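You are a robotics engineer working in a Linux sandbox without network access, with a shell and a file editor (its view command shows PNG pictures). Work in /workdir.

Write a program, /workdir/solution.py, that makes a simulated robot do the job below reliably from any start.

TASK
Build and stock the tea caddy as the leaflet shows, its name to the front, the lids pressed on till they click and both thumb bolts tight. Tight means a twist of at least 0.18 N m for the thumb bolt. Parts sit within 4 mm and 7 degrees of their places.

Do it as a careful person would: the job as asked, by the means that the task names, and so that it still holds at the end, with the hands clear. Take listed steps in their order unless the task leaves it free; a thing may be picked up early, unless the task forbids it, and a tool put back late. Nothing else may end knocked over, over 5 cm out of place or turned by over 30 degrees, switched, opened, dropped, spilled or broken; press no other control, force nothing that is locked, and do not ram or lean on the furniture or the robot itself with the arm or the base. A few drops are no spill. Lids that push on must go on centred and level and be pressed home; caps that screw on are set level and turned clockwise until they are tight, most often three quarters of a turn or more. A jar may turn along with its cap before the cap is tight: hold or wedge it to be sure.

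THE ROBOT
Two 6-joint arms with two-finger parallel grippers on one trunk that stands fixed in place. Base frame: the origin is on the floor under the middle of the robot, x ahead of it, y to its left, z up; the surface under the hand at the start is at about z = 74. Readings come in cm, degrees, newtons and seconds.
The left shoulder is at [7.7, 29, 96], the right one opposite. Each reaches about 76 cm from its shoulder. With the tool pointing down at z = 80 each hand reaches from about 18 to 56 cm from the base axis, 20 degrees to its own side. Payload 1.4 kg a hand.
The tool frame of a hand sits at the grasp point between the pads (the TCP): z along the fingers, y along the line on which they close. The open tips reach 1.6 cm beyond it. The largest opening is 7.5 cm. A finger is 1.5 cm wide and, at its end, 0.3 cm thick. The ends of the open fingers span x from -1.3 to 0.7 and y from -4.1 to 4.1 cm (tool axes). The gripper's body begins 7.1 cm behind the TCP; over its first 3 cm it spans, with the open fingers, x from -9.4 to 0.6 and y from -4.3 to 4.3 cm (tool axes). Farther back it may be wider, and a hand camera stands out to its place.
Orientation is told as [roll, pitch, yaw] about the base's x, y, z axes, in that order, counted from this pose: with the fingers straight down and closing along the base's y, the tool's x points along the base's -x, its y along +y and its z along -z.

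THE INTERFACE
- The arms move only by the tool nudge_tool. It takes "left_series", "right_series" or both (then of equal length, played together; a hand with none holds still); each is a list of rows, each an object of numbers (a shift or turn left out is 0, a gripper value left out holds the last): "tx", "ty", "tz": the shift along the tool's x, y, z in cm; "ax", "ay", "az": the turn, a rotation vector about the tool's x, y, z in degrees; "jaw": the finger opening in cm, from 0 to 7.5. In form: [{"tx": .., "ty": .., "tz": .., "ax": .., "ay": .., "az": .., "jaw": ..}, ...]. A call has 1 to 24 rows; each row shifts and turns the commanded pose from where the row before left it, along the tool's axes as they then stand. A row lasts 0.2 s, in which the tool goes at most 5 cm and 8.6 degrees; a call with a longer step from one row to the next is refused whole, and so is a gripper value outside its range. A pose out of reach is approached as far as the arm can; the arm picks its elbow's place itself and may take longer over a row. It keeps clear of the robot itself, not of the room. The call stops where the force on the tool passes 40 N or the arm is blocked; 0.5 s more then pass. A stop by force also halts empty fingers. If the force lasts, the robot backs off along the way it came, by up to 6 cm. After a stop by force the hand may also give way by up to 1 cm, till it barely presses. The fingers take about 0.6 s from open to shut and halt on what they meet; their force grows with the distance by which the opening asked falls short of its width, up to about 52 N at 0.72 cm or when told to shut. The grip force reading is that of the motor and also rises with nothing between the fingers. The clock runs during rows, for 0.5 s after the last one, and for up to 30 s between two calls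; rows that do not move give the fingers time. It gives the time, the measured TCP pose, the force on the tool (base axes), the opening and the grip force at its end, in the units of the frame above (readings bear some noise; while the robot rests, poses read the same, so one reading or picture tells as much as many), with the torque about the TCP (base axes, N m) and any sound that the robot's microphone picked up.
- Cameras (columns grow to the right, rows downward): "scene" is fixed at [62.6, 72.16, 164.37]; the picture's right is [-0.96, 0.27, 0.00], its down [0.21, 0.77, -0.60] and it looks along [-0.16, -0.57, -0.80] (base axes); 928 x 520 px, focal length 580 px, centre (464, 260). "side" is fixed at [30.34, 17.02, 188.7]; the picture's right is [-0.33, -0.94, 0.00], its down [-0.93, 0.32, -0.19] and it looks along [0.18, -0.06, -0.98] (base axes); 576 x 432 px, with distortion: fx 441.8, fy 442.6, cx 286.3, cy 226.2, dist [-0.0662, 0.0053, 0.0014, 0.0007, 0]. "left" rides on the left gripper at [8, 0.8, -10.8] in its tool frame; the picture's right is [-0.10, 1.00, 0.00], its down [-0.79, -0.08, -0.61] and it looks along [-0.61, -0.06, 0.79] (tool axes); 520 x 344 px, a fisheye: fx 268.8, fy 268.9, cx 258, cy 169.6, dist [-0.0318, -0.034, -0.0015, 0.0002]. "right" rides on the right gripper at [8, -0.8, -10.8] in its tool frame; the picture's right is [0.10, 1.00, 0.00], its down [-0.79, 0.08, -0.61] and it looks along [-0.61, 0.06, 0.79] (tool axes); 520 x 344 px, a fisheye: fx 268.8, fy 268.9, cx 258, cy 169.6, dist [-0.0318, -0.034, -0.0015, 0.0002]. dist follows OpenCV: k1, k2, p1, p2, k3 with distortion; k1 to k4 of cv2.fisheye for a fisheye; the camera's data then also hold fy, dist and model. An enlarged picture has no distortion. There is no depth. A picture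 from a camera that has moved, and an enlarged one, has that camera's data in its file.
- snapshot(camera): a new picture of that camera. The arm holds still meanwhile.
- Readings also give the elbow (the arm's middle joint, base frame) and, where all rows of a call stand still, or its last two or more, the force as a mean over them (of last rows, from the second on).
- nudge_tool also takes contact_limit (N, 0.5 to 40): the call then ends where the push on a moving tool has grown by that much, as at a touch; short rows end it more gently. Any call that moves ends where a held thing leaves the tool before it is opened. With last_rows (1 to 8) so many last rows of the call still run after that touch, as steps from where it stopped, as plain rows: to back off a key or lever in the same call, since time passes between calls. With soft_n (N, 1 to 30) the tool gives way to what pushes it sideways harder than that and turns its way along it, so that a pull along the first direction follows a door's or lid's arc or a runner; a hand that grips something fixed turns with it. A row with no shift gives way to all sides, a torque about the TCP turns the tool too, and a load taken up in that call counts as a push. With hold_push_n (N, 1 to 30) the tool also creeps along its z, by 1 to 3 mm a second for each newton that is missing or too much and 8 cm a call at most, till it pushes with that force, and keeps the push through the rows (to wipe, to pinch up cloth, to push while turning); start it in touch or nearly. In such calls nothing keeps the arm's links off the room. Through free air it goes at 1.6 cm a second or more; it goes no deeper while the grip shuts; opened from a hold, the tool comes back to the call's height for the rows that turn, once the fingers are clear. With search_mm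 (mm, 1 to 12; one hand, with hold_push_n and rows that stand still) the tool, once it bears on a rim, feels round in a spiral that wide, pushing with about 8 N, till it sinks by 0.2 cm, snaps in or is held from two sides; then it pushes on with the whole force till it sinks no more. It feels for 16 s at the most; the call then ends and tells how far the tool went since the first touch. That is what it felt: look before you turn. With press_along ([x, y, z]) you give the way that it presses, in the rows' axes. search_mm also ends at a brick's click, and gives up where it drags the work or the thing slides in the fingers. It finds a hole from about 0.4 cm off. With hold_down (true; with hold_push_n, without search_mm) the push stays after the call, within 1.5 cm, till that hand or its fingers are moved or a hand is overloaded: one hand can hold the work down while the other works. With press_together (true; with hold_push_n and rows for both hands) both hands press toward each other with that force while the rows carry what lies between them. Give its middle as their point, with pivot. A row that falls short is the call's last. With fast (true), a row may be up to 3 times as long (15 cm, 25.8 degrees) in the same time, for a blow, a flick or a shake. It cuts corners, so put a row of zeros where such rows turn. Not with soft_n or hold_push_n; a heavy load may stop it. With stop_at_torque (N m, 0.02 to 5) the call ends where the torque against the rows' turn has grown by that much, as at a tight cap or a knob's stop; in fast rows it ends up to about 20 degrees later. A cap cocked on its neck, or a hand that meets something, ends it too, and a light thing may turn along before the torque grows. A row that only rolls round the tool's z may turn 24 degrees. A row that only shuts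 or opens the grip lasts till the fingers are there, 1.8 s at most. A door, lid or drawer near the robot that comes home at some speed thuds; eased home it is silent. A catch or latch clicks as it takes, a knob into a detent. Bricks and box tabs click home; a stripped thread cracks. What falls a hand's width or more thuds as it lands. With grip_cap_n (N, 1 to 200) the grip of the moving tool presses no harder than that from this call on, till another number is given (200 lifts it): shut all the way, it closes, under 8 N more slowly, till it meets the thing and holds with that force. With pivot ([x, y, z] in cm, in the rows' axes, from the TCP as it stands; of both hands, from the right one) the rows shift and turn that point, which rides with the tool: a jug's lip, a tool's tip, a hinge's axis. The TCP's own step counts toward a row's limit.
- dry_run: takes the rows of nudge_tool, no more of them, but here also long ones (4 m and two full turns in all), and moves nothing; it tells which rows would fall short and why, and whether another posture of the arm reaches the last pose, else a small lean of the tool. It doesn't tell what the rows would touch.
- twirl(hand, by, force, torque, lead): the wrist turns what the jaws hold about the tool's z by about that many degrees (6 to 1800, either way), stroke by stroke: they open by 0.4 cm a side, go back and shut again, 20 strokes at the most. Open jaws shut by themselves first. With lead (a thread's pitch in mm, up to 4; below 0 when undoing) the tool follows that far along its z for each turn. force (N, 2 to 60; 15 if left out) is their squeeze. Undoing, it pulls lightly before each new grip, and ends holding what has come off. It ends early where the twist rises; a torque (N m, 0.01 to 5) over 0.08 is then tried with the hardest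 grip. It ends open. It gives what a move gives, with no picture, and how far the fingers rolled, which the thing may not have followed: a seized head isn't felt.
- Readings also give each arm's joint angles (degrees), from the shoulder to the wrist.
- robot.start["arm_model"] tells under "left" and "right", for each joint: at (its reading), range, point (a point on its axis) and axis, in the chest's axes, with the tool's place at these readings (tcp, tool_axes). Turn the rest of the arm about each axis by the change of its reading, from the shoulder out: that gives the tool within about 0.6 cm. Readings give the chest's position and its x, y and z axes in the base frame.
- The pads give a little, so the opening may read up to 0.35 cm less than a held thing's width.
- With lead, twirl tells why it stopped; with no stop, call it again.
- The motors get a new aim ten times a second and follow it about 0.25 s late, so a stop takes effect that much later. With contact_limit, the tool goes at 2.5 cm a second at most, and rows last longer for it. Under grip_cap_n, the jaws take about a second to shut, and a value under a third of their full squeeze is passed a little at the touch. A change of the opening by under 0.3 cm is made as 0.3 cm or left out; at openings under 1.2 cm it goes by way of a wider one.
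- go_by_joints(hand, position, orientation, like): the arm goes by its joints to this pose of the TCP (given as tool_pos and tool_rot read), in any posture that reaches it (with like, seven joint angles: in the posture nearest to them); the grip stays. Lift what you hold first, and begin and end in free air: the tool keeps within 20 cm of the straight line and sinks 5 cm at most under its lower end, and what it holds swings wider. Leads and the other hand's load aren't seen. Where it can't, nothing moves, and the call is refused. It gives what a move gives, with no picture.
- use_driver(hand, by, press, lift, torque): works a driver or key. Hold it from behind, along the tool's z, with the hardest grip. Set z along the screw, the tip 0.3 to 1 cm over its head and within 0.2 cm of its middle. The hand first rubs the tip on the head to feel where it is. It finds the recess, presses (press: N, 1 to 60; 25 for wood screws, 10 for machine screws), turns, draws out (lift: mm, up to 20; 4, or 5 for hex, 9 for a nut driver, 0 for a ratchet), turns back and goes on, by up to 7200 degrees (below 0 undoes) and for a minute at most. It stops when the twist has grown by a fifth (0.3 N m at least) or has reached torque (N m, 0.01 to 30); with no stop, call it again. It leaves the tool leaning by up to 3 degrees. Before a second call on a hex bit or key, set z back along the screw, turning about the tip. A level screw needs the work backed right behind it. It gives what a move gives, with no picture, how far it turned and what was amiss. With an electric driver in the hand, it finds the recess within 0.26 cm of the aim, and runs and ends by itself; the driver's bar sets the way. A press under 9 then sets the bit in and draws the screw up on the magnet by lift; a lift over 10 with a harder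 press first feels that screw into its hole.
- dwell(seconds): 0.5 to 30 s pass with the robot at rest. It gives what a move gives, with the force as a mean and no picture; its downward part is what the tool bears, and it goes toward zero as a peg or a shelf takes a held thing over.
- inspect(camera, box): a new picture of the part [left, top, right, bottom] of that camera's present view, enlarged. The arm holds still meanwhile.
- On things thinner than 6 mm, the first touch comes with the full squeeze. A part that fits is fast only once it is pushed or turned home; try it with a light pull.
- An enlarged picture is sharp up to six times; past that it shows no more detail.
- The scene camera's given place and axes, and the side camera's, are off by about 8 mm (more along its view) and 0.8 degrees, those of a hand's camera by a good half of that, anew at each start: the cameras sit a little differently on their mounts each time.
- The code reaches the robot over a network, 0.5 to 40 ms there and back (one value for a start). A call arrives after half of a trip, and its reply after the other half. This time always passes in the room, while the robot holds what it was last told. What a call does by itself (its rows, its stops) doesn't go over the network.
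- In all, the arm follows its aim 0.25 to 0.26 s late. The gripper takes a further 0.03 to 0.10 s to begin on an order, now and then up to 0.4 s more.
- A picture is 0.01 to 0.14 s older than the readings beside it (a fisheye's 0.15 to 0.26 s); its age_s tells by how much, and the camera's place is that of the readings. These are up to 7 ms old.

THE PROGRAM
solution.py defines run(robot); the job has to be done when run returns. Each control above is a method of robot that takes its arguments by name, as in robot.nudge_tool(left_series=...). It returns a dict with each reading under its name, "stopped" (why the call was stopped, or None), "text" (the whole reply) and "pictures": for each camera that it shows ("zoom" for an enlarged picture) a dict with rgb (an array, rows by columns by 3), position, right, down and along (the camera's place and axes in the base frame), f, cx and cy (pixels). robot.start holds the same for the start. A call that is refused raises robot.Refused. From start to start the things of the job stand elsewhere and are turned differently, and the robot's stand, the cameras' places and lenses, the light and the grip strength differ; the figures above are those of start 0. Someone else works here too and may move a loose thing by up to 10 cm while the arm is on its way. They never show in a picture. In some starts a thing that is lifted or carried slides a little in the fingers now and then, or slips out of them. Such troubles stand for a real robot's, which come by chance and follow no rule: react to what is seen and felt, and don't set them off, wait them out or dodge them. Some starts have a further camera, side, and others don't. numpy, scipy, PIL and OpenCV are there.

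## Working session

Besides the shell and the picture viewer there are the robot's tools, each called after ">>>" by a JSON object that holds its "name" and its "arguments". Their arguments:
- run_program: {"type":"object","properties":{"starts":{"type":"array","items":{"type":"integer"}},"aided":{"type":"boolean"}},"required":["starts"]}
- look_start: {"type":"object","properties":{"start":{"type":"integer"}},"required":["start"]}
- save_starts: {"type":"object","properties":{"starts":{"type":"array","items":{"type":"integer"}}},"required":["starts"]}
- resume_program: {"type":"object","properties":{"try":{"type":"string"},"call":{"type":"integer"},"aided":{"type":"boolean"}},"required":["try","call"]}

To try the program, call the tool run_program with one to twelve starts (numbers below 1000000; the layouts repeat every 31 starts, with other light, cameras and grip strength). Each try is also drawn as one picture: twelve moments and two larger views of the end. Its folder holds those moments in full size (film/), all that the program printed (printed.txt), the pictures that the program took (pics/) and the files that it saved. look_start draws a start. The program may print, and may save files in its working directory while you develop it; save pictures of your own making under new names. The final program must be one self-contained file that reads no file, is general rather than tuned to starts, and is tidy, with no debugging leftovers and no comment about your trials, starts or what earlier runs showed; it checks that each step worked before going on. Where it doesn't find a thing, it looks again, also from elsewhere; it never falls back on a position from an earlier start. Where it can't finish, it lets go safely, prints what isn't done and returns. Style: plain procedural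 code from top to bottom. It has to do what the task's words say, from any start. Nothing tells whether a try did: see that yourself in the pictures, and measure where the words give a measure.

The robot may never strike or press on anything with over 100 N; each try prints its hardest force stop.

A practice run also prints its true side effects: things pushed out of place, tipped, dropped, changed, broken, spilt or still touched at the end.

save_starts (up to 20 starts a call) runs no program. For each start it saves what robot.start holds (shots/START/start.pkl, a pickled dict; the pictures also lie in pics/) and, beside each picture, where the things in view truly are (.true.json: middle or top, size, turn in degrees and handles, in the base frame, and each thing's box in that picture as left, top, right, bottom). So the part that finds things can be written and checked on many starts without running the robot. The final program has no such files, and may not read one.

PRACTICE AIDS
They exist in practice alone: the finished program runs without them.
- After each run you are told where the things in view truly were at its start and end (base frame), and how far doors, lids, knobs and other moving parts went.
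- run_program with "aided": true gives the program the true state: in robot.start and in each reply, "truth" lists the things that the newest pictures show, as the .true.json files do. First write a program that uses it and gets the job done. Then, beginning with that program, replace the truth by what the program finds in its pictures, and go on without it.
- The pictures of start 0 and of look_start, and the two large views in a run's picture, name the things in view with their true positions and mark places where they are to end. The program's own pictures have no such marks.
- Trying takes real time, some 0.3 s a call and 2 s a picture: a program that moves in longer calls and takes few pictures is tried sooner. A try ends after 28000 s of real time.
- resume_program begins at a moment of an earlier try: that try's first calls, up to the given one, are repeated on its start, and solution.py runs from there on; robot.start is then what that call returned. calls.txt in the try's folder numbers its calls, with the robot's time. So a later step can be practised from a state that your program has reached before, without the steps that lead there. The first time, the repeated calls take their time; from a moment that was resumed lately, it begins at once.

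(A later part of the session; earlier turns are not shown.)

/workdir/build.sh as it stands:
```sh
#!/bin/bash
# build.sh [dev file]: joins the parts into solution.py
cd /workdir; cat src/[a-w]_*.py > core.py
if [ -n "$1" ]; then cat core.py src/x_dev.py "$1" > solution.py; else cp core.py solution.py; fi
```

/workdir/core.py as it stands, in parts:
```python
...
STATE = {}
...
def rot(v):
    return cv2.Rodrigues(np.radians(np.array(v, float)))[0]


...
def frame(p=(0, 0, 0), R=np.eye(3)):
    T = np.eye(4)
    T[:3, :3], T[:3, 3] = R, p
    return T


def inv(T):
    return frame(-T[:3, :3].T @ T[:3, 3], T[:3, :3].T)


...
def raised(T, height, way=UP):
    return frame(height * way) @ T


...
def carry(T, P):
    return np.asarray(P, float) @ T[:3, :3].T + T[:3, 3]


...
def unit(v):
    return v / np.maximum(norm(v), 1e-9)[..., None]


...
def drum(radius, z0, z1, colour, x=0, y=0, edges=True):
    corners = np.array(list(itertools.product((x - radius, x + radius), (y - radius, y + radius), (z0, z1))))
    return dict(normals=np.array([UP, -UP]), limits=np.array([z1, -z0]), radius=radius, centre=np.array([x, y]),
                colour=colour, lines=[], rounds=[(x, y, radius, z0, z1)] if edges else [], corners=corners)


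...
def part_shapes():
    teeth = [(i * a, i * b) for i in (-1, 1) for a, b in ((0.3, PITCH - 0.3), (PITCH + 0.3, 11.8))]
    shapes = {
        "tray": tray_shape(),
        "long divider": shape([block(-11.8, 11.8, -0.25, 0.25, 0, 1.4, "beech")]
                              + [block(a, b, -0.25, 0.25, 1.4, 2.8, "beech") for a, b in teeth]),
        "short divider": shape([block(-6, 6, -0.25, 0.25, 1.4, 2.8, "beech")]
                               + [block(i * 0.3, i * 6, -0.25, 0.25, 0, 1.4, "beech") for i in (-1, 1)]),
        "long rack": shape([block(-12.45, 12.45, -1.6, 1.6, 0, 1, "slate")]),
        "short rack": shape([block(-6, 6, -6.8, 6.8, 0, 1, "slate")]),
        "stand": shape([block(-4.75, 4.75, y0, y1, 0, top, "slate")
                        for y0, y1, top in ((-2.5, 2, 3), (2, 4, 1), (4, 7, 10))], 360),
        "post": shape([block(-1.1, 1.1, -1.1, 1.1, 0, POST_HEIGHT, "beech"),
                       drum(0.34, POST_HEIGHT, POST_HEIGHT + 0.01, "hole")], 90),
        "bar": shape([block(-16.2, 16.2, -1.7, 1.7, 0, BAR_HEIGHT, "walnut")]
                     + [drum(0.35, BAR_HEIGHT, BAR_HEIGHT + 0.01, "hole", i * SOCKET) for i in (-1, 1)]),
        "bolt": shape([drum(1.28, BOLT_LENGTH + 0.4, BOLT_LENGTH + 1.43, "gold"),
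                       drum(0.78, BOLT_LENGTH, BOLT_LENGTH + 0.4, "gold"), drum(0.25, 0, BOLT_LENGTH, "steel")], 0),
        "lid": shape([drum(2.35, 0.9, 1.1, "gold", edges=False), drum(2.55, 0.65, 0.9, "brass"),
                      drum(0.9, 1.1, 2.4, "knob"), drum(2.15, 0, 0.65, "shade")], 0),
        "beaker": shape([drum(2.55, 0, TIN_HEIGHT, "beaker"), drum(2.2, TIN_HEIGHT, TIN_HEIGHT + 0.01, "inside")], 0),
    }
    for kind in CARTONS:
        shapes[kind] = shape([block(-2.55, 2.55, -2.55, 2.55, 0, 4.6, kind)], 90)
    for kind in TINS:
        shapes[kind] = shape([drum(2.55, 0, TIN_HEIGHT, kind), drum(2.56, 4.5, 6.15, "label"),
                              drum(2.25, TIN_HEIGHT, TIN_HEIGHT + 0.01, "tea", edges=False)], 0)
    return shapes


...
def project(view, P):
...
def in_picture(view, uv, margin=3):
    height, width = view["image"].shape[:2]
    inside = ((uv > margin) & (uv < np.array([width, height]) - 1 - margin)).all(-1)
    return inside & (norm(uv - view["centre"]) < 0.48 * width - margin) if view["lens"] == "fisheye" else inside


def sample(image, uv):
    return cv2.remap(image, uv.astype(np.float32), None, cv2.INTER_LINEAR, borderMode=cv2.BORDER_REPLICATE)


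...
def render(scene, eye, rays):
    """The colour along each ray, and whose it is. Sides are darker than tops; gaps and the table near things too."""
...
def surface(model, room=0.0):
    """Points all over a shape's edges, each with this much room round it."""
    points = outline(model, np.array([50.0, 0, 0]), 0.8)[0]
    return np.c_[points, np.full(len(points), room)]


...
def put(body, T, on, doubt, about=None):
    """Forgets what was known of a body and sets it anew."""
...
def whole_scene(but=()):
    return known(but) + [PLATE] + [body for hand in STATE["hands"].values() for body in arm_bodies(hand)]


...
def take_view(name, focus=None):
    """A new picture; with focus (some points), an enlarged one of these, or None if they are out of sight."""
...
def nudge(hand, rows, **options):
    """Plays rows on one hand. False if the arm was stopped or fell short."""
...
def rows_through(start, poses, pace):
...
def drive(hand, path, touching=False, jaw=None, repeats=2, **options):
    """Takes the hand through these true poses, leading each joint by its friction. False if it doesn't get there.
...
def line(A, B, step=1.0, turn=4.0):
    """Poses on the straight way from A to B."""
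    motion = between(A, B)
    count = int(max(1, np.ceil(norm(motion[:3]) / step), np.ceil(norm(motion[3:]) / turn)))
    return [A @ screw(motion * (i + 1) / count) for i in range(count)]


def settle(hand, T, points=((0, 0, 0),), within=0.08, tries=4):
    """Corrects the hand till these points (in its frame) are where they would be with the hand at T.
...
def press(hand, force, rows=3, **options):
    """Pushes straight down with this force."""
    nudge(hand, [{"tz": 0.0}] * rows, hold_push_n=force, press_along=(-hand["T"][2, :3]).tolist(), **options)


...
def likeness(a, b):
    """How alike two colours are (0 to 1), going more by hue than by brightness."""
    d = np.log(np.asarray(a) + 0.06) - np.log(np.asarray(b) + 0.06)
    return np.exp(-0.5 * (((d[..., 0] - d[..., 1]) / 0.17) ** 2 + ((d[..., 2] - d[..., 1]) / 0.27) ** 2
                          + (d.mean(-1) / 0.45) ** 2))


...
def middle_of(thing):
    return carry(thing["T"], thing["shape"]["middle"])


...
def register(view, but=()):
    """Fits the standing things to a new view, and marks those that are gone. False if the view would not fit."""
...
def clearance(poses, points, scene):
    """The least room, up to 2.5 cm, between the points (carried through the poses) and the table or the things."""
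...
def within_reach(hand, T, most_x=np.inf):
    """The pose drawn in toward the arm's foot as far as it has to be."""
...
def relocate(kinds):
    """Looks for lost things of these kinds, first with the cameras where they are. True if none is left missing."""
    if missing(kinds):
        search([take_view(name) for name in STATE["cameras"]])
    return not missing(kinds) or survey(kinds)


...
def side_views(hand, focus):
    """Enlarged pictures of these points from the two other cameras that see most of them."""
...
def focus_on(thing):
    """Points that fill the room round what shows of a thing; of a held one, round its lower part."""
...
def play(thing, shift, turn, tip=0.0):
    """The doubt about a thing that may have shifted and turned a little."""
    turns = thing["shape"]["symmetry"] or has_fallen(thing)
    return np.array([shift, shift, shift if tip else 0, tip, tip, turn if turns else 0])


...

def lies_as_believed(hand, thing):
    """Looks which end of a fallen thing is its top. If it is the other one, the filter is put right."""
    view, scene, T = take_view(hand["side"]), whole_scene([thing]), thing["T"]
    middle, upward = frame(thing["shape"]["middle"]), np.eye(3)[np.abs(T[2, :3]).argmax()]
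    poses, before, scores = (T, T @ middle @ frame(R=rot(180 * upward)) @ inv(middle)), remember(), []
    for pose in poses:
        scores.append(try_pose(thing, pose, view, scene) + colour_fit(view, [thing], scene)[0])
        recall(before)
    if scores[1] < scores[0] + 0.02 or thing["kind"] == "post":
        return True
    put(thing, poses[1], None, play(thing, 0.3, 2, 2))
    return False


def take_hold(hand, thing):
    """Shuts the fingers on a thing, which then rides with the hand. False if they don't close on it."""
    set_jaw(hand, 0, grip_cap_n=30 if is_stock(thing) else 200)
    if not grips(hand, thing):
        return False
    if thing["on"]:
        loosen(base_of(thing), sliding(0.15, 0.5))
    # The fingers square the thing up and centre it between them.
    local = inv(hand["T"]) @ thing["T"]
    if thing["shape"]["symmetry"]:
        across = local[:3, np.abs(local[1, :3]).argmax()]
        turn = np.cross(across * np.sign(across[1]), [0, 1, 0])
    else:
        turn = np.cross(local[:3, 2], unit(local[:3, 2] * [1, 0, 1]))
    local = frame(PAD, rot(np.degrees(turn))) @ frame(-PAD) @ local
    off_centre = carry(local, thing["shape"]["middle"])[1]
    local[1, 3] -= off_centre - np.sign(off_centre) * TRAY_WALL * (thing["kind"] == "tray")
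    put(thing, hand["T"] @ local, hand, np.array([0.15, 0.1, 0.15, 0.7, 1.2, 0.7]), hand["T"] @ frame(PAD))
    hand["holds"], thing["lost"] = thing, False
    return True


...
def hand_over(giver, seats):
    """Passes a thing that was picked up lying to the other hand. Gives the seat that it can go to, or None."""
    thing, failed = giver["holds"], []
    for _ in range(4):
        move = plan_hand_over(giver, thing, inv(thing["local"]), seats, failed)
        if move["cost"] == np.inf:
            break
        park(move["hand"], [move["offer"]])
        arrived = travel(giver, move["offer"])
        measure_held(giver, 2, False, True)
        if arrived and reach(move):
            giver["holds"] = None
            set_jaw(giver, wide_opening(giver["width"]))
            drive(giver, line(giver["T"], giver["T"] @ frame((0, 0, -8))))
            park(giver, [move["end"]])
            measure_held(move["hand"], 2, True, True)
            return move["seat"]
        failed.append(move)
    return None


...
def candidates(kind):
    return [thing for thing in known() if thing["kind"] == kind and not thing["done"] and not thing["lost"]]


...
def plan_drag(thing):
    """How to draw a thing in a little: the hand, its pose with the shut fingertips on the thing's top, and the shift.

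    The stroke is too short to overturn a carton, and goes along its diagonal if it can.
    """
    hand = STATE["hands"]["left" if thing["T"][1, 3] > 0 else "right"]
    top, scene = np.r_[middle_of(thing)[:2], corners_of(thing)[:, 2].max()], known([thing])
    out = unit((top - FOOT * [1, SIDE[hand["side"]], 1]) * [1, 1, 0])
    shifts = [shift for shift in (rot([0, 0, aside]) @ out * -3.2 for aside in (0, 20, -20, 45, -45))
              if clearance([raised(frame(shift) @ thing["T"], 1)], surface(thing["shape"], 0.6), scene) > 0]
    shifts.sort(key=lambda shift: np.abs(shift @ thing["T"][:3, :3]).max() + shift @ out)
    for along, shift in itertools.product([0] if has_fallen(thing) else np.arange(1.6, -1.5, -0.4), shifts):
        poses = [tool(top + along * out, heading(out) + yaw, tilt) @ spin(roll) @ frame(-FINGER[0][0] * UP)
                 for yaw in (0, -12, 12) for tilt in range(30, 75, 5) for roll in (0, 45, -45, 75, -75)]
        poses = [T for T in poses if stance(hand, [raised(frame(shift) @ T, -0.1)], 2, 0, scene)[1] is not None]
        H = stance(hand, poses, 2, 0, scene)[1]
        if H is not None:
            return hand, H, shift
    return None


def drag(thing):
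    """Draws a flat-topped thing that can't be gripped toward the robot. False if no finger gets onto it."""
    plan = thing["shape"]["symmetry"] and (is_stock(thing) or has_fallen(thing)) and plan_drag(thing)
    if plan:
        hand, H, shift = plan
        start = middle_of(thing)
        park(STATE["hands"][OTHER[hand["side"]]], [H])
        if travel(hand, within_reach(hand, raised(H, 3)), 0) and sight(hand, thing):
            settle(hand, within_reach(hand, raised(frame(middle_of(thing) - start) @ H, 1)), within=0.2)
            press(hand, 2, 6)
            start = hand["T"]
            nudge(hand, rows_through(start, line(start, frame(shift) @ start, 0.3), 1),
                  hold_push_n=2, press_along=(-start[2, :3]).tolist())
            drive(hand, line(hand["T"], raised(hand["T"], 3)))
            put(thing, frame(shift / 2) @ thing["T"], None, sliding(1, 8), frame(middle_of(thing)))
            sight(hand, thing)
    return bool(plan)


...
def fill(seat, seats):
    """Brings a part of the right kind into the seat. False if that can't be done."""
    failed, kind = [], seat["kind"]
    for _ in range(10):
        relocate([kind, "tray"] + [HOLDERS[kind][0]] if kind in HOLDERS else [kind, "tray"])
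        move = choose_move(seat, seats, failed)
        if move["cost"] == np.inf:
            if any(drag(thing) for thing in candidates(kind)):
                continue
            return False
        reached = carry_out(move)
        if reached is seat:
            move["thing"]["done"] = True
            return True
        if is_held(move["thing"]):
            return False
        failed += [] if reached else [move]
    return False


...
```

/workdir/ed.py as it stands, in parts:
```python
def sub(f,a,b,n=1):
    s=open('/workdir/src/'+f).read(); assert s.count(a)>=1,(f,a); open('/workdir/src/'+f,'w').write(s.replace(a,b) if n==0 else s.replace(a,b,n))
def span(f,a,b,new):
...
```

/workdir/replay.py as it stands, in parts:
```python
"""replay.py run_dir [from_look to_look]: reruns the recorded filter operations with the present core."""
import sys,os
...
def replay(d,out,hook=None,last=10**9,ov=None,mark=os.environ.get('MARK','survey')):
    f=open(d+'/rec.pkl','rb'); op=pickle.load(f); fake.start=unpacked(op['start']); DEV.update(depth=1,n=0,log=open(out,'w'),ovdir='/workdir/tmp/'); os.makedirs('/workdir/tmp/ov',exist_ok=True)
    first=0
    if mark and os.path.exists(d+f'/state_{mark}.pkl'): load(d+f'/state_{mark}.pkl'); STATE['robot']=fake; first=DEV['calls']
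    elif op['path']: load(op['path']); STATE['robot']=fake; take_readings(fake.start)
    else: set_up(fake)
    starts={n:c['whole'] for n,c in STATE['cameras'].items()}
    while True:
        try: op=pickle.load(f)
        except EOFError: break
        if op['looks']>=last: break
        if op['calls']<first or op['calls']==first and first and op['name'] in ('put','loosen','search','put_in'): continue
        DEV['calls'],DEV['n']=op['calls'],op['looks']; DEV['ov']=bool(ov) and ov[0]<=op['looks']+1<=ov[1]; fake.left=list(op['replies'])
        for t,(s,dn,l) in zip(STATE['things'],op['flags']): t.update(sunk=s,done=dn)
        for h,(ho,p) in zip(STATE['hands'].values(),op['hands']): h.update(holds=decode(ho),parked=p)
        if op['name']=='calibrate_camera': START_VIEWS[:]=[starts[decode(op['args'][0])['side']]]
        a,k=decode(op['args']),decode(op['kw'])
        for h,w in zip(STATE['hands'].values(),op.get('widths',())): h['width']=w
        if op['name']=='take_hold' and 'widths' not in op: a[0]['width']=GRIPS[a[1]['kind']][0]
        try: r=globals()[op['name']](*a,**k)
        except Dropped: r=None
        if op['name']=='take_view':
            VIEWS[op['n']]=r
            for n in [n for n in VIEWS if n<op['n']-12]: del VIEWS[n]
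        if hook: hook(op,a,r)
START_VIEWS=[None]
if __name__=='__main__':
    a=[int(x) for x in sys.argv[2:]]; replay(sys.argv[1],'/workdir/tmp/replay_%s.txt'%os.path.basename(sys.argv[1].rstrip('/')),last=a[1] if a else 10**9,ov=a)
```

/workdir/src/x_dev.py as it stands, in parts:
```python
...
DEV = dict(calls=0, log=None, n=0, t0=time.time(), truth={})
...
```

```bash
cd /workdir; cat > tmp/p.py <<'EOF'
from ed import *
span('i_handle.py','def lies_as_believed','def take_hold','''def lies_as_believed(hand, thing):
    """Looks which end of a fallen thing is its top. If it is the other one, the filter is put right."""
    T, model, scene = thing["T"], thing["shape"], whole_scene([thing])
    middle, upward = frame(model["middle"]), np.eye(3)[np.abs(T[2, :3]).argmax()]
    turned = T @ middle @ frame(R=rot(180 * upward)) @ inv(middle)
    P, lead = carry(T, np.random.default_rng(0).uniform(model["low"], model["high"], (1500, 3))), 0
    for view in [take_view(hand["side"])] + side_views(hand, focus_on(thing)):
        register(view)
        eye, uv = view["camera"]["T"][:3, 3], project(view, P)
        like = [likeness(sample(view["image"], uv[None])[0], render([dict(T=pose, shape=model)] + scene, eye,
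                                                                    unit(P - eye))[0]) for pose in (T, turned)]
        lead += np.nansum((like[1] - like[0]) * in_picture(view, uv)) / len(P)
    if lead < 0.005 or thing["kind"] == "post":
        return True
    put(thing, turned, None, play(thing, 0.3, 2, 2))
    return False


''')
sub('i_handle.py','''            settle(hand, within_reach(hand, raised(frame(middle_of(thing) - start) @ H, 1)), within=0.2)
            press(hand, 2, 6)
            start = hand["T"]
            nudge(hand, rows_through(start, line(start, frame(shift) @ start, 0.3), 1),
                  hold_push_n=2, press_along=(-start[2, :3]).tolist())
''','''            H = raised(frame(middle_of(thing) - start) @ H, -0.3)
            settle(hand, within_reach(hand, raised(H, 1.3)), within=0.2)
            drive(hand, line(hand["T"], H, 0.3) + line(H, frame(shift) @ H, 0.2), True)
''')
sub('i_handle.py','''              if clearance([raised(frame(shift) @ thing["T"], 1)], surface(thing["shape"], 0.6), scene) > 0]''','''              if top[0] > STATE["front"] + 12
              and clearance([raised(frame(shift) @ thing["T"], 1)], surface(thing["shape"], 0.6), scene) > 0]''')
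sub('i_handle.py','''    for _ in range(10):
        relocate([kind''','''    for _ in range(30):
        relocate([kind''')
sub('i_handle.py','''        if move["cost"] == np.inf:
            if any(drag(thing) for thing in candidates(kind)):
                continue
            return False
''','''        if any(move["cost"] > (4.5 if thing["T"][0, 3] > 72 else 99) and drag(thing) for thing in candidates(kind)):
            continue
        if move["cost"] == np.inf or len(failed) > 8:
            return False
''')
sub('b_shapes.py' if 'drum(2.15' in open('src/b_shapes.py').read() else 'a_head.py','''drum(2.15, 0, 0.65, "shade")], 0),''','''drum(2.15, 0, 0.65, "shade"),
                      drum(2.1, -0.01, 0, "brass", edges=False)], 0),''')
EOF
PYTHONPATH=. python3 tmp/p.py; ./build.sh e2.py; awk 'length>120' core.py; cat > t37.py <<'EOF'
import sys,os
os.environ['CH']='    if lead < 0.005 or=>    print(DEV["n"],thing["kind"],"%.3f"%lead,T[:3,3]); return True\n    if lead < 0.005 or'
exec(open('replay.py').read().split("if __name__")[0])
def hook(op,a,r):
    if op['name']=='lies_as_believed' and op['looks'] in (62,64):
        t=a[1]; m=frame(t['shape']['middle']); put(t,t['T']@m@frame(R=rot([180,0,0]))@inv(m),None,play(t,.3,2,2))
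replay(sys.argv[1],'/workdir/tmp/r.txt',hook,last=int(sys.argv[2]),mark=sys.argv[3])
EOF
export OMP_NUM_THREADS=1; python3 t37.py runs/030_start5 67 name & python3 t37.py runs/030_start3 14 name; wait
```

```text
Traceback (most recent call last):
  File "/workdir/t37.py", line 7, in <module>
    replay(sys.argv[1],'/workdir/tmp/r.txt',hook,last=int(sys.argv[2]),mark=sys.argv[3])
    ~~~~~~^^^^^^^^^^^^^^^^^^^^^^^^^^^^^^^^^^^^^^^^^^^^^^^^^^^^^^^^^^^^^^^^^^^^^^^^^^^^^^
  File "<string>", line 49, in replay
  File "<string>", line 105, in g
  File "<string>", line 73, in register
  File "<string>", line 1101, in register
TypeError: 'NoneType' object is not subscriptable
Traceback (most recent call last):
  File "/workdir/t37.py", line 7, in <module>
    replay(sys.argv[1],'/workdir/tmp/r.txt',hook,last=int(sys.argv[2]),mark=sys.argv[3])
    ~~~~~~^^^^^^^^^^^^^^^^^^^^^^^^^^^^^^^^^^^^^^^^^^^^^^^^^^^^^^^^^^^^^^^^^^^^^^^^^^^^^^
  File "<string>", line 49, in replay
  File "<string>", line 105, in g
  File "<string>", line 73, in register
  File "<string>", line 1101, in register
TypeError: 'NoneType' object is not subscriptable
```

```bash
cd /workdir; sed -i "s/op\['name'\] in ('put','loosen','search','put_in')/op['name'] in ('put','loosen','search','put_in','register')/" replay.py; export OMP_NUM_THREADS=1; python3 t37.py runs/030_start5 67 top_black_tea & python3 t37.py runs/030_start3 14 top_long_divider; wait
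```

```text
11 long divider -0.009 [ 32.68 -35.18  74.11]
5 black tea -0.317 [60.17 -7.22 76.51]
19 beaker 0.022 [51.56 46.85 76.35]
33 beaker 0.018 [51.77 47.23 76.27]
48 beaker 0.024 [51.99 47.51 76.08]
62 beaker 0.083 [52.17 47.93 76.21]
64 beaker -0.017 [58.53 43.91 76.48]
66 beaker 0.007 [52.19 48.1  76.23]
```

```bash
cd /workdir; sed -i 's/if lead < 0.005 or/if lead < 0.003 or/' src/i_handle.py; ./build.sh e2.py; python3 -c "import solution"; cat e2.py | wc -c
```

```text
1
```

>>> {"name": "run_program", "arguments": {"starts": [0,1,3,10], "aided": true}}

```text
start 0: the program ran to its end; ended at 527 s after 430 calls; force stops 0; side effects: none; picture: runs/031_start0/film.png
truly, at the start (base frame, cm): tea caddy middle [53.0, 10.3, 76.0], turned -88.0 degrees; long divider middle [39.8, 8.0, 75.8], turned -91.0 degrees; short divider middle [56.8, -12.3, 75.8], turned -90.0 degrees; short divider middle [56.8, -16.5, 75.8], turned -90.0 degrees; short divider middle [56.8, -20.7, 75.8], turned -90.0 degrees; sugar carton middle [69.9, -26.2, 76.3], turned -150.0 degrees; coffee carton middle [34.9, -21.5, 76.3], turned 115.0 degrees; creamer carton middle [80.9, -28.8, 76.3], turned -55.0 degrees; cocoa carton middle [40.7, -10.6, 76.3], turned -3.0 degrees; black tea tin middle [56.4, 34.1, 77.7], turned 81.0 degrees; green tea tin middle [69.1, 21.6, 77.7], turned 34.0 degrees; camomile tin middle [33.9, 49.9, 77.7], turned -32.0 degrees; spoon beaker middle [52.2, 46.7, 77.7], turned 128.0 degrees; handle post middle [44.8, -28.6, 79.2], turned -107.0 degrees; handle post middle [43.2, -34.0, 79.2], turned -107.0 degrees; handle bar middle [32.0, 2.3, 75.0], turned -95.0 degrees
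truly, at the end (base frame, cm): tea caddy middle [52.7, 10.2, 76.0], turned -88.0 degrees; long divider middle [52.8, 10.2, 76.6], turned -88.0 degrees; short divider middle [51.4, -15.8, 76.2], turned -89.0 degrees; short divider middle [52.8, 10.2, 76.6], turned -88.0 degrees; short divider middle [52.6, 16.0, 76.6], turned -88.0 degrees; sugar carton middle [69.9, -26.2, 76.3], turned -150.0 degrees; coffee carton middle [34.9, -21.5, 76.3], turned 115.0 degrees; creamer carton middle [80.9, -28.8, 76.3], turned -55.0 degrees; cocoa carton middle [40.7, -10.6, 76.3], turned -3.0 degrees; black tea tin middle [56.4, 34.1, 77.7], turned 81.0 degrees; green tea tin middle [69.1, 21.6, 77.7], turned 34.0 degrees; camomile tin middle [33.9, 49.9, 77.7], turned -32.0 degrees; spoon beaker middle [52.2, 46.7, 77.7], turned 128.0 degrees; handle post middle [44.8, -28.6, 79.2], turned -107.0 degrees; handle post middle [43.2, -34.0, 79.2], turned -107.0 degrees; handle bar middle [32.0, 2.3, 75.0], turned -95.0 degrees
Not done: short divider in place, sugar in place, coffee in place, creamer in place, cocoa in place, black tea in place, green tea in place, camomile in place, beaker in place, lid in place, lid in place, lid in place, post in place, post in place, bar in place, bolt in place, bolt in place, bolt tight, bolt tight.

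start 1: the program ran to its end; ended at 1472 s after 977 calls; force stops 0; side effects: none; picture: runs/031_start1/film.png
truly, at the start (base frame, cm): tea caddy middle [46.4, 20.3, 76.0], turned -91.0 degrees; long divider middle [33.3, 16.8, 75.8], turned -86.0 degrees; short divider middle [48.4, -1.8, 75.8], turned -89.0 degrees; short divider middle [48.4, -6.0, 75.8], turned -89.0 degrees; short divider middle [48.4, -10.2, 75.8], turned -89.0 degrees; sugar carton middle [36.5, -5.5, 76.3], turned -83.0 degrees; coffee carton middle [26.0, -20.6, 76.3], turned 20.0 degrees; creamer carton middle [35.2, -21.2, 76.3], turned -30.0 degrees; cocoa carton middle [34.1, -13.3, 76.3], turned 1.0 degrees; black tea tin middle [60.5, 54.4, 77.7], turned 46.0 degrees; green tea tin middle [26.0, 59.2, 77.7], turned 39.0 degrees; camomile tin middle [43.8, 43.9, 77.7], turned -174.0 degrees; spoon beaker middle [44.3, 60.3, 77.7], turned 91.0 degrees; handle post middle [51.7, -17.6, 79.2], turned -101.0 degrees; handle post middle [50.6, -23.1, 79.2], turned -101.0 degrees; handle bar middle [25.3, 21.5, 75.0], turned -95.0 degrees
truly, at the end (base frame, cm): tea caddy middle [46.0, 20.3, 76.0], turned -90.0 degrees; long divider middle [45.9, 20.4, 76.6], turned -90.0 degrees; short divider middle [46.1, 26.2, 76.6], turned -90.0 degrees; short divider middle [46.0, 20.4, 76.6], turned -90.0 degrees; short divider middle [45.9, 14.6, 76.6], turned -90.0 degrees; sugar carton middle [43.1, 29.1, 77.5], turned 0.0 degrees; coffee carton middle [43.0, 23.4, 77.5], turned 0.0 degrees; creamer carton middle [43.0, 17.6, 77.5], turned -91.0 degrees; cocoa carton middle [43.0, 11.8, 77.5], turned -1.0 degrees; black tea tin middle [49.0, 29.0, 78.9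], turned 15.0 degrees; green tea tin middle [48.8, 23.3, 78.9], turned -82.0 degrees; camomile tin middle [48.9, 17.4, 78.9], turned 110.0 degrees; spoon beaker middle [48.8, 11.6, 78.9], turned -14.0 degrees; handle post middle [46.1, 34.6, 81.6], turned 90.0 degrees; handle post middle [45.9, 6.1, 81.6], turned 0.0 degrees; handle bar middle [46.0, 20.4, 86.8], turned -90.0 degrees
Bolt tight: 0.47 N m.
Bolt tight: 0.42 N m.
The tea caddy is built and stocked.

start 3: the program ran to its end; ended at 1241 s after 941 calls; force stops 0; side effects: none; picture: runs/031_start3/film.png
truly, at the start (base frame, cm): tea caddy middle [49.5, -0.4, 76.0], turned 84.0 degrees; long divider middle [36.0, 0.3, 75.8], turned -89.0 degrees; short divider middle [53.6, -21.6, 75.8], turned -85.0 degrees; short divider middle [53.9, -25.8, 75.8], turned -85.0 degrees; short divider middle [54.3, -30.0, 75.8], turned -85.0 degrees; sugar carton middle [28.1, -25.5, 76.3], turned -110.0 degrees; coffee carton middle [41.6, -28.7, 76.3], turned 94.0 degrees; creamer carton middle [52.9, -52.2, 76.3], turned -55.0 degrees; cocoa carton middle [33.5, -46.6, 76.3], turned -161.0 degrees; black tea tin middle [47.7, 23.6, 77.7], turned 14.0 degrees; green tea tin middle [61.9, 37.6, 77.7], turned -10.0 degrees; camomile tin middle [46.0, 37.9, 77.7], turned -90.0 degrees; spoon beaker middle [28.5, 36.3, 77.7], turned -89.0 degrees; handle post middle [52.1, -36.8, 79.2], turned -98.0 degrees; handle post middle [51.3, -42.3, 79.2], turned -98.0 degrees; handle bar middle [26.4, -2.5, 75.0], turned -89.0 degrees
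truly, at the end (base frame, cm): tea caddy middle [49.7, -0.4, 76.0], turned -96.0 degrees; long divider middle [49.7, -0.4, 76.6], turned -96.0 degrees; short divider middle [50.2, 5.4, 76.6], turned -96.0 degrees; short divider middle [49.7, -0.4, 76.6], turned -96.0 degrees; short divider middle [49.1, -6.2, 76.6], turned -96.0 degrees; sugar carton middle [47.6, 8.6, 77.5], turned -6.0 degrees; coffee carton middle [47.0, 2.9, 77.5], turned 174.0 degrees; creamer carton middle [46.5, -3.0, 77.5], turned 84.0 degrees; cocoa carton middle [45.9, -8.9, 77.5], turned -6.0 degrees; black tea tin middle [53.5, 7.9, 78.9], turned 4.0 degrees; green tea tin middle [32.4, -12.0, 76.5], turned -151.0 degrees; camomile tin middle [52.4, -3.8, 78.9], turned -173.0 degrees; spoon beaker middle [51.8, -9.4, 78.9], turned -110.0 degrees; handle post middle [52.1, -36.8, 79.2], turned -98.0 degrees; handle post middle [51.3, -42.3, 79.2], turned -98.0 degrees; handle bar middle [26.4, -2.5, 75.0], turned -89.0 degrees
Not done: lid in place, lid in place, post in place, post in place, bar in place, bolt in place, bolt in place, bolt tight, bolt tight.

start 10: the program ran to its end; ended at 180 s after 115 calls; force stops 0; side effects: none; picture: runs/031_start10/film.png
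truly, at the start (base frame, cm): tea caddy middle [51.6, 18.3, 76.0], turned -92.0 degrees; long divider middle [39.5, 21.4, 75.8], turned -96.0 degrees; short divider middle [59.1, -3.7, 75.8], turned -93.0 degrees; short divider middle [58.8, -7.9, 75.8], turned -93.0 degrees; short divider middle [58.6, -12.1, 75.8], turned -93.0 degrees; sugar carton middle [30.0, -7.4, 76.3], turned 11.0 degrees; coffee carton middle [44.8, -8.4, 76.3], turned -6.0 degrees; creamer carton middle [47.0, -20.3, 76.3], turned 27.0 degrees; cocoa carton middle [38.2, -18.2, 76.3], turned -48.0 degrees; black tea tin middle [69.3, 44.4, 77.7], turned 67.0 degrees; green tea tin middle [50.1, 61.7, 77.7], turned 133.0 degrees; camomile tin middle [56.7, 40.2, 77.7], turned -154.0 degrees; spoon beaker middle [37.6, 59.5, 77.7], turned 58.0 degrees; handle post middle [59.3, -20.8, 79.2], turned -122.0 degrees; handle post middle [56.4, -25.5, 79.2], turned -122.0 degrees; handle bar middle [33.2, 21.4, 75.0], turned -90.0 degrees
truly, at the end (base frame, cm): tea caddy middle [51.6, 18.3, 76.0], turned -92.0 degrees; long divider middle [51.6, 18.3, 76.6], turned -92.0 degrees; short divider middle [51.8, 24.1, 76.6], turned -93.0 degrees; short divider middle [58.8, -8.2, 75.8], turned -93.0 degrees; short divider middle [58.6, -12.4, 75.8], turned -93.0 degrees; sugar carton middle [30.0, -7.4, 76.3], turned 11.0 degrees; coffee carton middle [44.8, -8.4, 76.3], turned -6.0 degrees; creamer carton middle [47.0, -20.3, 76.3], turned 27.0 degrees; cocoa carton middle [38.2, -18.2, 76.3], turned -48.0 degrees; black tea tin middle [69.3, 44.4, 77.7], turned 67.0 degrees; green tea tin middle [50.1, 61.7, 77.7], turned 133.0 degrees; camomile tin middle [56.7, 40.2, 77.7], turned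 -154.0 degrees; spoon beaker middle [37.6, 59.5, 77.7], turned 58.0 degrees; handle post middle [59.3, -20.8, 79.2], turned -122.0 degrees; handle post middle [56.4, -25.5, 79.2], turned -122.0 degrees; handle bar middle [33.2, 21.4, 75.0], turned -90.0 degrees
Not done: short divider in place, short divider in place, sugar in place, coffee in place, creamer in place, cocoa in place, black tea in place, green tea in place, camomile in place, beaker in place, lid in place, lid in place, lid in place, post in place, post in place, bar in place, bolt in place, bolt in place, bolt tight, bolt tight.
```

```bash
cd /workdir; grep -v '  drive' runs/031_start10/log.txt | cut -c1-220
```

```text
16/38 MARK survey real 77
21/44 LETTERING left 0.3147984718912099
22/44 LETTERING right 0.3985714285714286
22/44 MARK name real 92
22/44 PLAN long divider 1.0 left [-96.  10.   0.] [-0.    0.    2.06] direct 0s
28/54   register ['scene'] True 0.61 of 592
28/54 look#1 long divider 0.72  le0.77/186 sc0.60/452 ri0.87/202 d [ 0.02  0.09 -0.09  2.58  0.01 -0.02] at [ -2.76 -12.36   0.31   2.58   0.01 176.35] true [ -2.68 -12.2    0.4 ] yaw -4 tilt 0
32/58 look#2 long divider 0.70  le0.75/165 ri0.85/184 sc0.60/368 d [ 0.02  0.04 -0.03  1.21  0.28  0.07] at [ -2.77 -12.48   0.29   3.78   0.28 176.42] true [ -2.68 -12.2    0.4 ] yaw -4 tilt 0
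40/65 look#3 long divider 0.63 x2 le0.87/48 ri0.45/53 sc0.55/107 d [ 0.12  0.05  0.24  0.51 -0.5  -0.09] at [ -2.86 -12.1    2.58   3.7   -0.09 176.19] true [ -2.69 -11.9    2.5 ] yaw -4 tilt 2
44/71   register ['scene'] True 0.48 of 717
44/71 look#4 long divider 0.51 x2 le0.69/56 ri0.44/86 sc0.48/129 d [-0.01 -0.03  0.02 -0.31  0.37  0.06] at [   0.15    0.29    5.99   -0.61    0.42 -179.72] true [0.19 0.21 6.  ] yaw 0 tilt 1
45/71 look#5 tray 0.95  le0.95/179 d [-0.15 -0.01  0.    0.    0.   -0.04] at [ 0.  0.  0.  0.  0. -0.] 
53/79   register ['scene'] True 0.53 of 667
53/79 look#6 long divider 0.53 x2 le0.62/56 ri0.60/84 sc0.44/130 d [ 0.05 -0.01  0.02 -0.18 -0.38 -0.01] at [ -0.01   0.15   4.53  -0.24  -0.36 179.79] true [0.19 0.21 4.5 ] yaw 0 tilt 1
61/87   register ['scene'] True 0.51 of 660
61/87 look#7 long divider 0.53 x2 le0.71/56 ri0.59/87 sc0.40/129 d [-0.02  0.    0.05 -0.01  0.16 -0.  ] at [  0.13   0.09   4.46  -0.47   0.09 179.98] true [0.2  0.11 4.4 ] yaw 0 tilt 1
65/90   register ['scene'] True 0.53 of 667
65/90 look#8 long divider 0.52 x2 le0.66/56 ri0.58/87 sc0.41/127 d [-0.02  0.   -0.   -0.02  0.18 -0.03] at [  0.11  -0.05   4.47   0.02   0.08 179.93] true [0.1 0.  4.5] yaw 0 tilt 0
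72/100   register ['scene'] True 0.50 of 684
72/100 look#9 long divider 0.80  le0.96/94 ri0.73/74 sc0.72/113 d [-0.01 -0.01 -0.09  0.18  0.46 -0.09] at [  0.01   0.01   1.11   0.18   0.46 179.91] true [0.  0.  1.2] yaw 0 tilt 0
72/100 MARK 0 real 221
72/100 PLAN short divider 1.7 left [-3. 35.  0.] [ 2.6  -0.    2.21] direct 2s
74/108 look#10 short divider 0.97  le0.97/198 d [-0.    0.07  0.    2.19  0.04 -0.01] at [ 21.83   8.41   0.4    2.19   0.04 -90.72] true [21.72  8.26  0.4 ] yaw -1 tilt 0
76/111 look#11 short divider 0.93  le0.93/190 d [ 0.01 -0.03 -0.02 -0.59 -0.01 -0.12] at [ 21.73   8.49   0.38   1.6    0.04 -90.76] true [21.72  8.26  0.4 ] yaw -1 tilt 0
83/117   register ['right'] False 0.15 of 500
83/117   register ['scene'] True 0.52 of 415
83/117 look#12 short divider 0.62 x2 le0.41/7 sc0.63/172 d [-0.22 -0.08  0.86  0.58  0.22  0.73] at [ 21.46   8.46   2.7    1.89  -0.42 -89.95] true [21.63  8.06  2.  ] yaw -1 tilt 1
87/124 look#13 short divider 0.89  le0.70/14 sc0.93/179 ri0.80/52 d [ 0.05 -0.05 -0.67 -0.8  -1.77  0.65] at [ -5.75  -0.16   5.6   -0.36  -1.36 -89.12] true [-5.6 -0.2  5.5] yaw -1 tilt 0
88/124 look#14 tray 0.76  le0.76/386 d [-0.01 -0.09  0.   -0.   -0.    0.44] at [ 0.  0.  0.  0.  0. -0.] 
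95/130 look#15 short divider 0.79  le0.82/13 sc0.85/158 ri0.65/71 d [-0.03  0.02  0.01 -0.29  0.39 -0.19] at [ -5.76   0.09   4.37  -0.37   0.36 -90.23] true [-5.6 -0.1  4.4] yaw -2 tilt 1
97/134   TEXT nudge_tool the left tool went since the first touch: [-0.12, 0.03, -1.12] | stopped in row 3 (left hand): it sank and bears again, or is held from two sides; the commanded pose is now the measured one
97/137   press 8 {'search_mm': 4} [-0.08  0.05 -1.13] [-1.3, 0.7, 1.7]
100/137 look#16 short divider 0.85  le0.50/4 sc0.85/98 ri0.87/39 d [-0.13  0.02  0.23  0.24  4.96  0.  ] at [ -5.97   0.37   2.72   0.66   6.86 -89.53] true [-5.8 -0.   2.7] yaw -1 tilt 8
104/144 look#17 short divider 0.95  le0.95/32 d [ 0.   -0.   -0.02  0.02 -0.15 -0.1 ] at [ -5.8   -0.     1.18   0.02  -0.15 -90.1 ] true [-5.8 -0.   1.2] yaw -1 tilt 0
104/144 MARK 1 real 330
108/144   find tray True [51.54 18.99] [51.54 19.  ]
108/144   find bar True [33.23 21.98] [33.19 21.9 ]
108/144   find lid False [38.24 42.52] 
108/144   find lid True [45.33 43.28] [45.33 43.33]
108/144 PLAN short divider 4.5 right [-5. 30.  3.] [ 2.6 -0.   2.2] [59.23 -3.16 74.4 ] 3s
110/159   find lid False [38.24 42.52] 
112/166 look#18 short divider 0.91  ri0.91/147 d [ -0.     0.02  -0.   -12.61  -0.07   0.01] at [ 30.29   8.27   0.35 -15.04  -0.09 -90.92] true [30.44  8.07  0.4 ] yaw -1 tilt 21
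112/166 PLAN short divider inf 2s
112/166 MARK 2 real 381
```

```bash
cd /workdir; grep -v '  drive' runs/031_start0/log.txt | sed -n '/MARK 2 /,$p' | cut -c1-220 | head -70
```

```text
173/252 MARK 2 real 574
173/252 PLAN short divider 1.6 right [-1. 30.  1.] [ 2.6 -0.   2.2] direct 0s
175/258 look#33 short divider 0.99  ri0.99/102 d [ 0.01  0.01 -0.01 -0.92  0.05  0.07] at [ 22.5    3.     0.35  -1.44  -0.12 -92.79] true [22.52  2.92  0.4 ] yaw -2 tilt 0
177/260 look#34 short divider 0.99  ri0.99/145 d [ 0.    0.01 -0.01  0.04  0.12 -0.04] at [ 22.51   2.94   0.34  -1.4    0.01 -92.85] true [22.52  2.92  0.4 ] yaw -2 tilt 0
184/266 look#35 short divider 0.73  ri0.59/11 le0.86/92 sc0.65/135 d [ 0.11  0.06  0.07  1.45 -0.13 -0.09] at [ 22.71   2.92   2.47   0.03   0.04 -93.02] true [22.62  3.01  2.5 ] yaw -3 tilt 1
188/271   register ['scene'] True 0.58 of 759
188/271 look#36 short divider 0.76  ri0.63/15 le0.81/149 sc0.72/165 d [-0.   -0.03 -0.    0.41 -0.1  -0.08] at [  5.93   0.2    6.07   0.3   -0.05 -90.43] true [5.91 0.19 6.  ] yaw 0 tilt 2
189/271 look#37 tray 0.87  ri0.87/480 d [-0.01 -0.01  0.    0.    0.   -0.01] at [ 0.  0.  0. -0.  0. -0.] 
197/278   register ['scene'] True 0.60 of 753
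197/278 look#38 short divider 0.70  ri0.62/16 le0.70/145 sc0.70/162 d [ 0.04 -0.    0.02  0.15  0.26  0.03] at [  5.89   0.01   4.36   0.31   0.2  -89.86] true [ 5.8 -0.   4.3] yaw 0 tilt 2
199/282   TEXT nudge_tool the right tool went since the first touch: [-0.19, -0.13, -1.67] | stopped in row 3 (right hand): it sank and bears again, or is held from two sides; the commanded pose is now the measured one
199/286   press 8 {'search_mm': 4} [-0.13 -0.14 -1.61] [-0.5, 0.2, 1.9]
202/286   register ['scene'] True 0.55 of 728
202/286 look#39 short divider 0.74  ri0.67/6 le0.90/86 sc0.60/97 d [-0.15  0.01  0.21 -0.21  4.74 -0.1 ] at [  5.82   0.16   2.6   -0.04   7.85 -89.83] true [ 5.8 -0.   2.5] yaw 1 tilt 8
207/291   register ['scene'] True 0.56 of 738
207/291 look#40 short divider 0.72  ri0.66/18 le0.72/155 sc0.72/162 d [-0.22 -0.01  0.29  0.3   6.07 -0.19] at [  5.64   0.32   5.3    0.88   7.06 -89.29] true [5.61 0.2  5.2 ] yaw 0 tilt 7
219/303   register ['scene'] True 0.56 of 681
219/303 look#41 short divider 0.65  ri0.61/14 le0.59/140 sc0.71/168 d [-0.04 -0.    0.    0.19  0.06  0.05] at [  6.05  -0.36   4.04   0.4   -0.12 -90.04] true [ 5.99 -0.31  4.  ] yaw 0 tilt 2
223/306   register ['scene'] True 0.56 of 686
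223/306 look#42 short divider 0.66  ri0.68/14 le0.58/142 sc0.71/170 d [-0.   -0.    0.02  0.08  0.13  0.03] at [  6.05  -0.37   4.1    0.15   0.33 -90.05] true [ 6.09 -0.31  4.  ] yaw 0 tilt 2
233/315 look#43 short divider 0.67  ri0.49/13 le0.59/134 sc0.74/177 d [ 0.02  0.01 -0.01  0.09 -0.48 -0.05] at [  6.17  -0.73   4.08   0.53  -1.18 -90.09] true [ 6.28 -0.72  4.  ] yaw 0 tilt 2
239/320   register ['right'] False 0.16 of 679
239/320   register ['left'] False 0.47 of 511
239/320   register ['scene'] True 0.58 of 657
239/320 look#44 short divider 0.81 x4 ri0.81/16 d [-0.3  -0.01  0.28 -0.22  5.79 -0.14] at [  5.66   0.11   6.94  -1.3    6.62 -90.16] true [ 6.37 -0.92  4.  ] yaw 0 tilt 1
245/328   register ['right'] False 0.27 of 601
245/328   register ['scene'] True 0.60 of 679
245/328 look#45 short divider 0.84 x4 ri0.48/10 sc0.86/110 d [-0.84  0.1   0.72 -0.49  1.09 -1.01] at [  7.66  -1.85   3.36   1.04  -0.9  -91.06] true [ 7.04 -1.75  4.  ] yaw 0 tilt 2
249/332 look#46 short divider 0.70  ri0.65/16 le0.69/135 sc0.71/174 d [ 0.89  0.01 -0.73  0.21 -1.79  0.14] at [  7.4   -2.18   4.07   0.29  -1.17 -90.23] true [ 7.33 -2.16  4.  ] yaw 0 tilt 2
253/336 look#47 short divider 0.67  ri0.64/16 le0.62/136 sc0.71/177 d [ 0.02 -0.03  0.01  0.32  0.29  0.32] at [  7.32  -2.09   4.08   0.56  -0.39 -89.93] true [ 7.33 -2.06  4.  ] yaw 0 tilt 2
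257/340 look#48 short divider 0.72  ri0.66/17 le0.73/142 sc0.72/179 d [ 0.04 -0.03  0.02 -0.03  0.19  0.29] at [  7.59  -2.51   4.12   0.66  -0.45 -89.74] true [ 7.62 -2.47  4.  ] yaw 0 tilt 2
262/344   register ['scene'] True 0.62 of 665
262/344 look#49 short divider 0.68  ri0.58/16 le0.66/131 sc0.70/178 d [-0.01  0.01  0.01  0.18 -0.   -0.11] at [  7.13  -1.83   4.13   0.28   0.31 -90.01] true [ 7.14 -1.85  4.1 ] yaw 0 tilt 2
268/351 look#50 short divider 0.79  ri0.64/16 le0.67/135 sc0.89/178 d [ 0.01  0.02 -0.01  0.03 -0.19 -0.02] at [  7.17  -1.83   4.09  -0.52  -0.4  -90.17] true [ 7.14 -1.85  4.  ] yaw 0 tilt 3
272/354   register ['scene'] True 0.58 of 651
272/354 look#51 short divider 0.68  ri0.58/16 le0.65/134 sc0.72/177 d [-0.03 -0.02  0.01  0.04  0.46  0.06] at [  7.14  -1.85   4.07   0.89  -0.29 -90.11] true [ 7.14 -1.85  4.  ] yaw 0 tilt 2
277/358 look#52 short divider 0.63 x2 ri0.54/17 le0.52/140 sc0.73/168 d [ 0.1   0.06  0.06  0.95 -0.79 -0.23] at [  7.69  -2.8    4.27   2.83  -2.5  -90.56] true [ 7.71 -2.77  4.1 ] yaw 0 tilt 2
283/365   register ['scene'] True 0.61 of 683
283/365 look#53 short divider 0.74  ri0.54/15 le0.68/140 sc0.81/185 d [-0.15 -0.04  0.02 -0.28  2.1  -0.02] at [  6.66  -1.49   4.29  -0.67   1.89 -89.6 ] true [ 6.65 -1.53  4.2 ] yaw 1 tilt 5
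287/368   register ['scene'] True 0.61 of 671
287/368 look#54 short divider 0.74  ri0.53/16 le0.68/139 sc0.81/185 d [ 0.   -0.02 -0.   -0.09  0.07  0.17] at [  6.58  -1.38   4.3   -1.29   2.07 -89.84] true [ 6.65 -1.43  4.2 ] yaw 0 tilt 5
293/374   register ['scene'] True 0.61 of 672
293/374 look#55 short divider 0.72  ri0.53/16 le0.69/138 sc0.76/187 d [ 0.02 -0.    0.01  0.27 -0.21  0.11] at [  6.65  -1.44   4.27  -1.58   1.43 -90.39] true [ 6.75 -1.44  4.2 ] yaw 0 tilt 5
295/377   TEXT nudge_tool right hand out of reach, approached as far as the arm can: row 2 (row 2: the arm can't take that pose from this posture; short by 1.3 cm and 1.0 degrees)
298/378   register ['right'] False 0.22 of 617
298/378   register ['scene'] True 0.59 of 638
298/378 look#56 short divider 0.49 x6 ri0.49/16 d [ 0.04 -0.01 -0.02 -0.06  0.82 -0.05] at [  6.71  -1.62   5.91  -1.76   2.57 -90.16] true [ 7.43 -2.26  4.  ] yaw -1 tilt 3
304/388 look#57 short divider 0.67 x2 ri0.41/15 le0.72/98 sc0.66/149 d [-0.22  0.01  0.2   0.43  4.27 -0.24] at [ 22.51   3.57   3.57  -0.1    4.51 -92.68] true [22.53  3.42  3.5 ] yaw -3 tilt 6
305/388 look#58 short rack 1.00  ri1.00/99 d [-0.01  0.01  0.    0.    0.   -0.09] at [ 26.75   3.11   0.    -0.     0.   177.75] true [22.53  3.42  3.5 ] yaw -3 tilt 6
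313/395 look#59 short divider 0.68 x2 ri0.28/15 sc0.76/161 le0.62/99 d [ 0.01  0.04  0.04  0.43 -0.3  -0.01] at [ 22.71   2.83   1.48  -0.2   -0.41 -92.47] true [22.71  2.81  1.4 ] yaw -3 tilt 4
326/409 look#60 short divider 0.63 x2 ri0.22/15 sc0.69/161 le0.60/100 d [-0.09  0.03  0.14  0.21  2.73 -0.38] at [ 22.83   2.81   1.45  -0.14   2.25 -92.74] true [22.81  2.71  1.4 ] yaw -3 tilt 6
336/419 look#61 short divider 0.55 x2 ri0.30/16 sc0.56/122 le0.59/74 d [-0.08  0.02  0.01 -0.21  1.86  0.18] at [ 23.02   1.48   0.42  -0.74  -0.49 -91.8 ] true [23.06  1.4   0.4 ] yaw -2 tilt 5
340/422 look#62 short divider 0.57 x2 ri0.33/19 sc0.65/169 le0.50/106 d [ 0.32  0.11  0.17  0.78 -0.1   0.11] at [ 23.25   0.92   1.21   0.48  -1.15 -91.41] true [23.25  0.89  1.4 ] yaw -2 tilt 4
344/425 look#63 short divider 0.59 x2 ri0.53/14 sc0.58/123 le0.64/75 d [-0.24 -0.04 -0.12 -0.33  0.43  0.19] at [ 23.3    1.24   0.58  -0.62  -0.64 -90.97] true [23.16  1.19  0.6 ] yaw -2 tilt 5
352/433 look#64 short divider 0.56 x2 ri0.74/15 sc0.51/119 le0.61/75 d [-0.1  -0.03 -0.1  -0.31  1.02  0.08] at [ 23.48   1.1    0.38  -0.36   0.03 -91.15] true [23.35  0.99  0.4 ] yaw -2 tilt 5
359/440 look#65 short divider 0.53 x2 ri0.51/19 sc0.57/152 le0.46/91 d [-0.07  0.01  0.05  0.21  1.39 -0.02] at [ 23.32   1.06   1.1   -0.61   0.38 -91.57] true [23.25  0.99  1.1 ] yaw -2 tilt 5
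363/444 look#66 short divider 0.52 x2 ri0.50/19 sc0.61/175 le0.38/109 d [-0.06 -0.05 -0.18  0.04 -0.39  0.24] at [ 23.45   0.75   1.21   0.18  -0.88 -91.52] true [23.34  0.69  1.2 ] yaw -3 tilt 5
368/448 look#67 short divider 0.49 x2 ri0.62/20 sc0.52/144 le0.43/98 d [0.04 0.01 0.05 0.01 0.83 0.05] at [ 23.58   0.43   1.05  -0.15   0.5  -90.74] true [23.42  0.28  1.1 ] yaw -2 tilt 5
374/454 look#68 short divider 0.47 x4 ri0.68/20 sc0.43/123 d [-0.27  0.03  0.04  0.09  4.68 -0.54] at [ 23.78  -0.18   0.7    0.44   2.06 -92.4 ] true [23.61 -0.22  0.8 ] yaw -3 tilt 5
380/461 look#69 short divider 0.42 x2 ri0.34/22 sc0.43/139 le0.43/78 d [ 0.02 -0.    0.09 -0.04  1.29 -0.08] at [ 24.23  -2.64   0.6    0.13  -2.29 -91.8 ] true [24.02 -2.74  0.4 ] yaw -3 tilt 5
386/467 look#70 short divider 0.35 x6 ri0.35/23 d [-0.02  0.   -0.06 -0.04 -0.45 -0.01] at [ 24.1   -1.78   1.31  -1.18   0.27 -91.74] true [23.78 -1.03  2.3 ] yaw -2 tilt 8
390/471 look#71 short divider 0.47 x2 ri0.66/21 sc0.51/158 le0.36/107 d [-0.19  0.    0.33  0.08  3.81  0.05] at [ 24.33  -1.28   1.44  -0.1    4.48 -91.55] true [24.16 -1.44  1.4 ] yaw -2 tilt 7
396/478 look#72 short divider 0.51 x4 ri0.66/20 le0.48/92 d [-0.18  0.02  0.29  0.    4.5  -0.39] at [ 24.09  -2.3    1.04  -1.76   6.24 -91.94] true [23.93 -2.54  0.9 ] yaw -3 tilt 8
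400/482 look#73 short divider 0.51 x4 ri0.69/20 le0.48/90 d [-0.02 -0.01 -0.05 -0.04 -0.44  0.09] at [ 24.03  -2.31   0.88  -2.3    4.78 -91.66] true [23.93 -2.54  0.8 ] yaw -2 tilt 8
405/486 look#74 short divider 0.45 x2 ri0.63/20 le0.52/105 sc0.38/152 d [ 0.02 -0.04  0.05 -0.24  0.4   0.28] at [ 23.86  -1.42   1.27  -2.9    8.52 -91.39] true [23.86 -1.63  1.1 ] yaw -2 tilt 10
410/492 look#75 short divider 0.54 x4 ri0.63/20 le0.52/100 d [ 0.01  0.01 -0.07 -0.03 -0.66 -0.1 ] at [ 23.92  -1.47   1.04  -3.09   6.93 -91.84] true [23.85 -1.73  0.9 ] yaw -2 tilt 9
414/496 look#76 short divider 0.42 x2 ri0.61/20 sc0.35/150 le0.50/97 d [ 0.08 -0.04 -0.06 -0.27 -1.2   0.24] at [ 23.88  -1.69   0.88  -3.31   5.31 -91.62] true [23.85 -1.83  0.8 ] yaw -3 tilt 9
418/499 look#77 short divider 0.50 x4 ri0.63/20 le0.47/97 d [-0.02  0.01 -0.02 -0.05 -0.03 -0.06] at [ 23.91  -1.74   0.87  -3.11   5.23 -91.85] true [23.85 -1.93  0.8 ] yaw -3 tilt 8
423/504 look#78 short divider 0.54 x4 ri0.63/20 le0.53/103 d [-0.04  0.01 -0.    0.05  0.44 -0.13] at [ 23.94  -1.36   1.08  -2.64   6.72 -91.57] true [23.86 -1.43  1.1 ] yaw -2 tilt 9
423/504 MARK 3 real 1262
```

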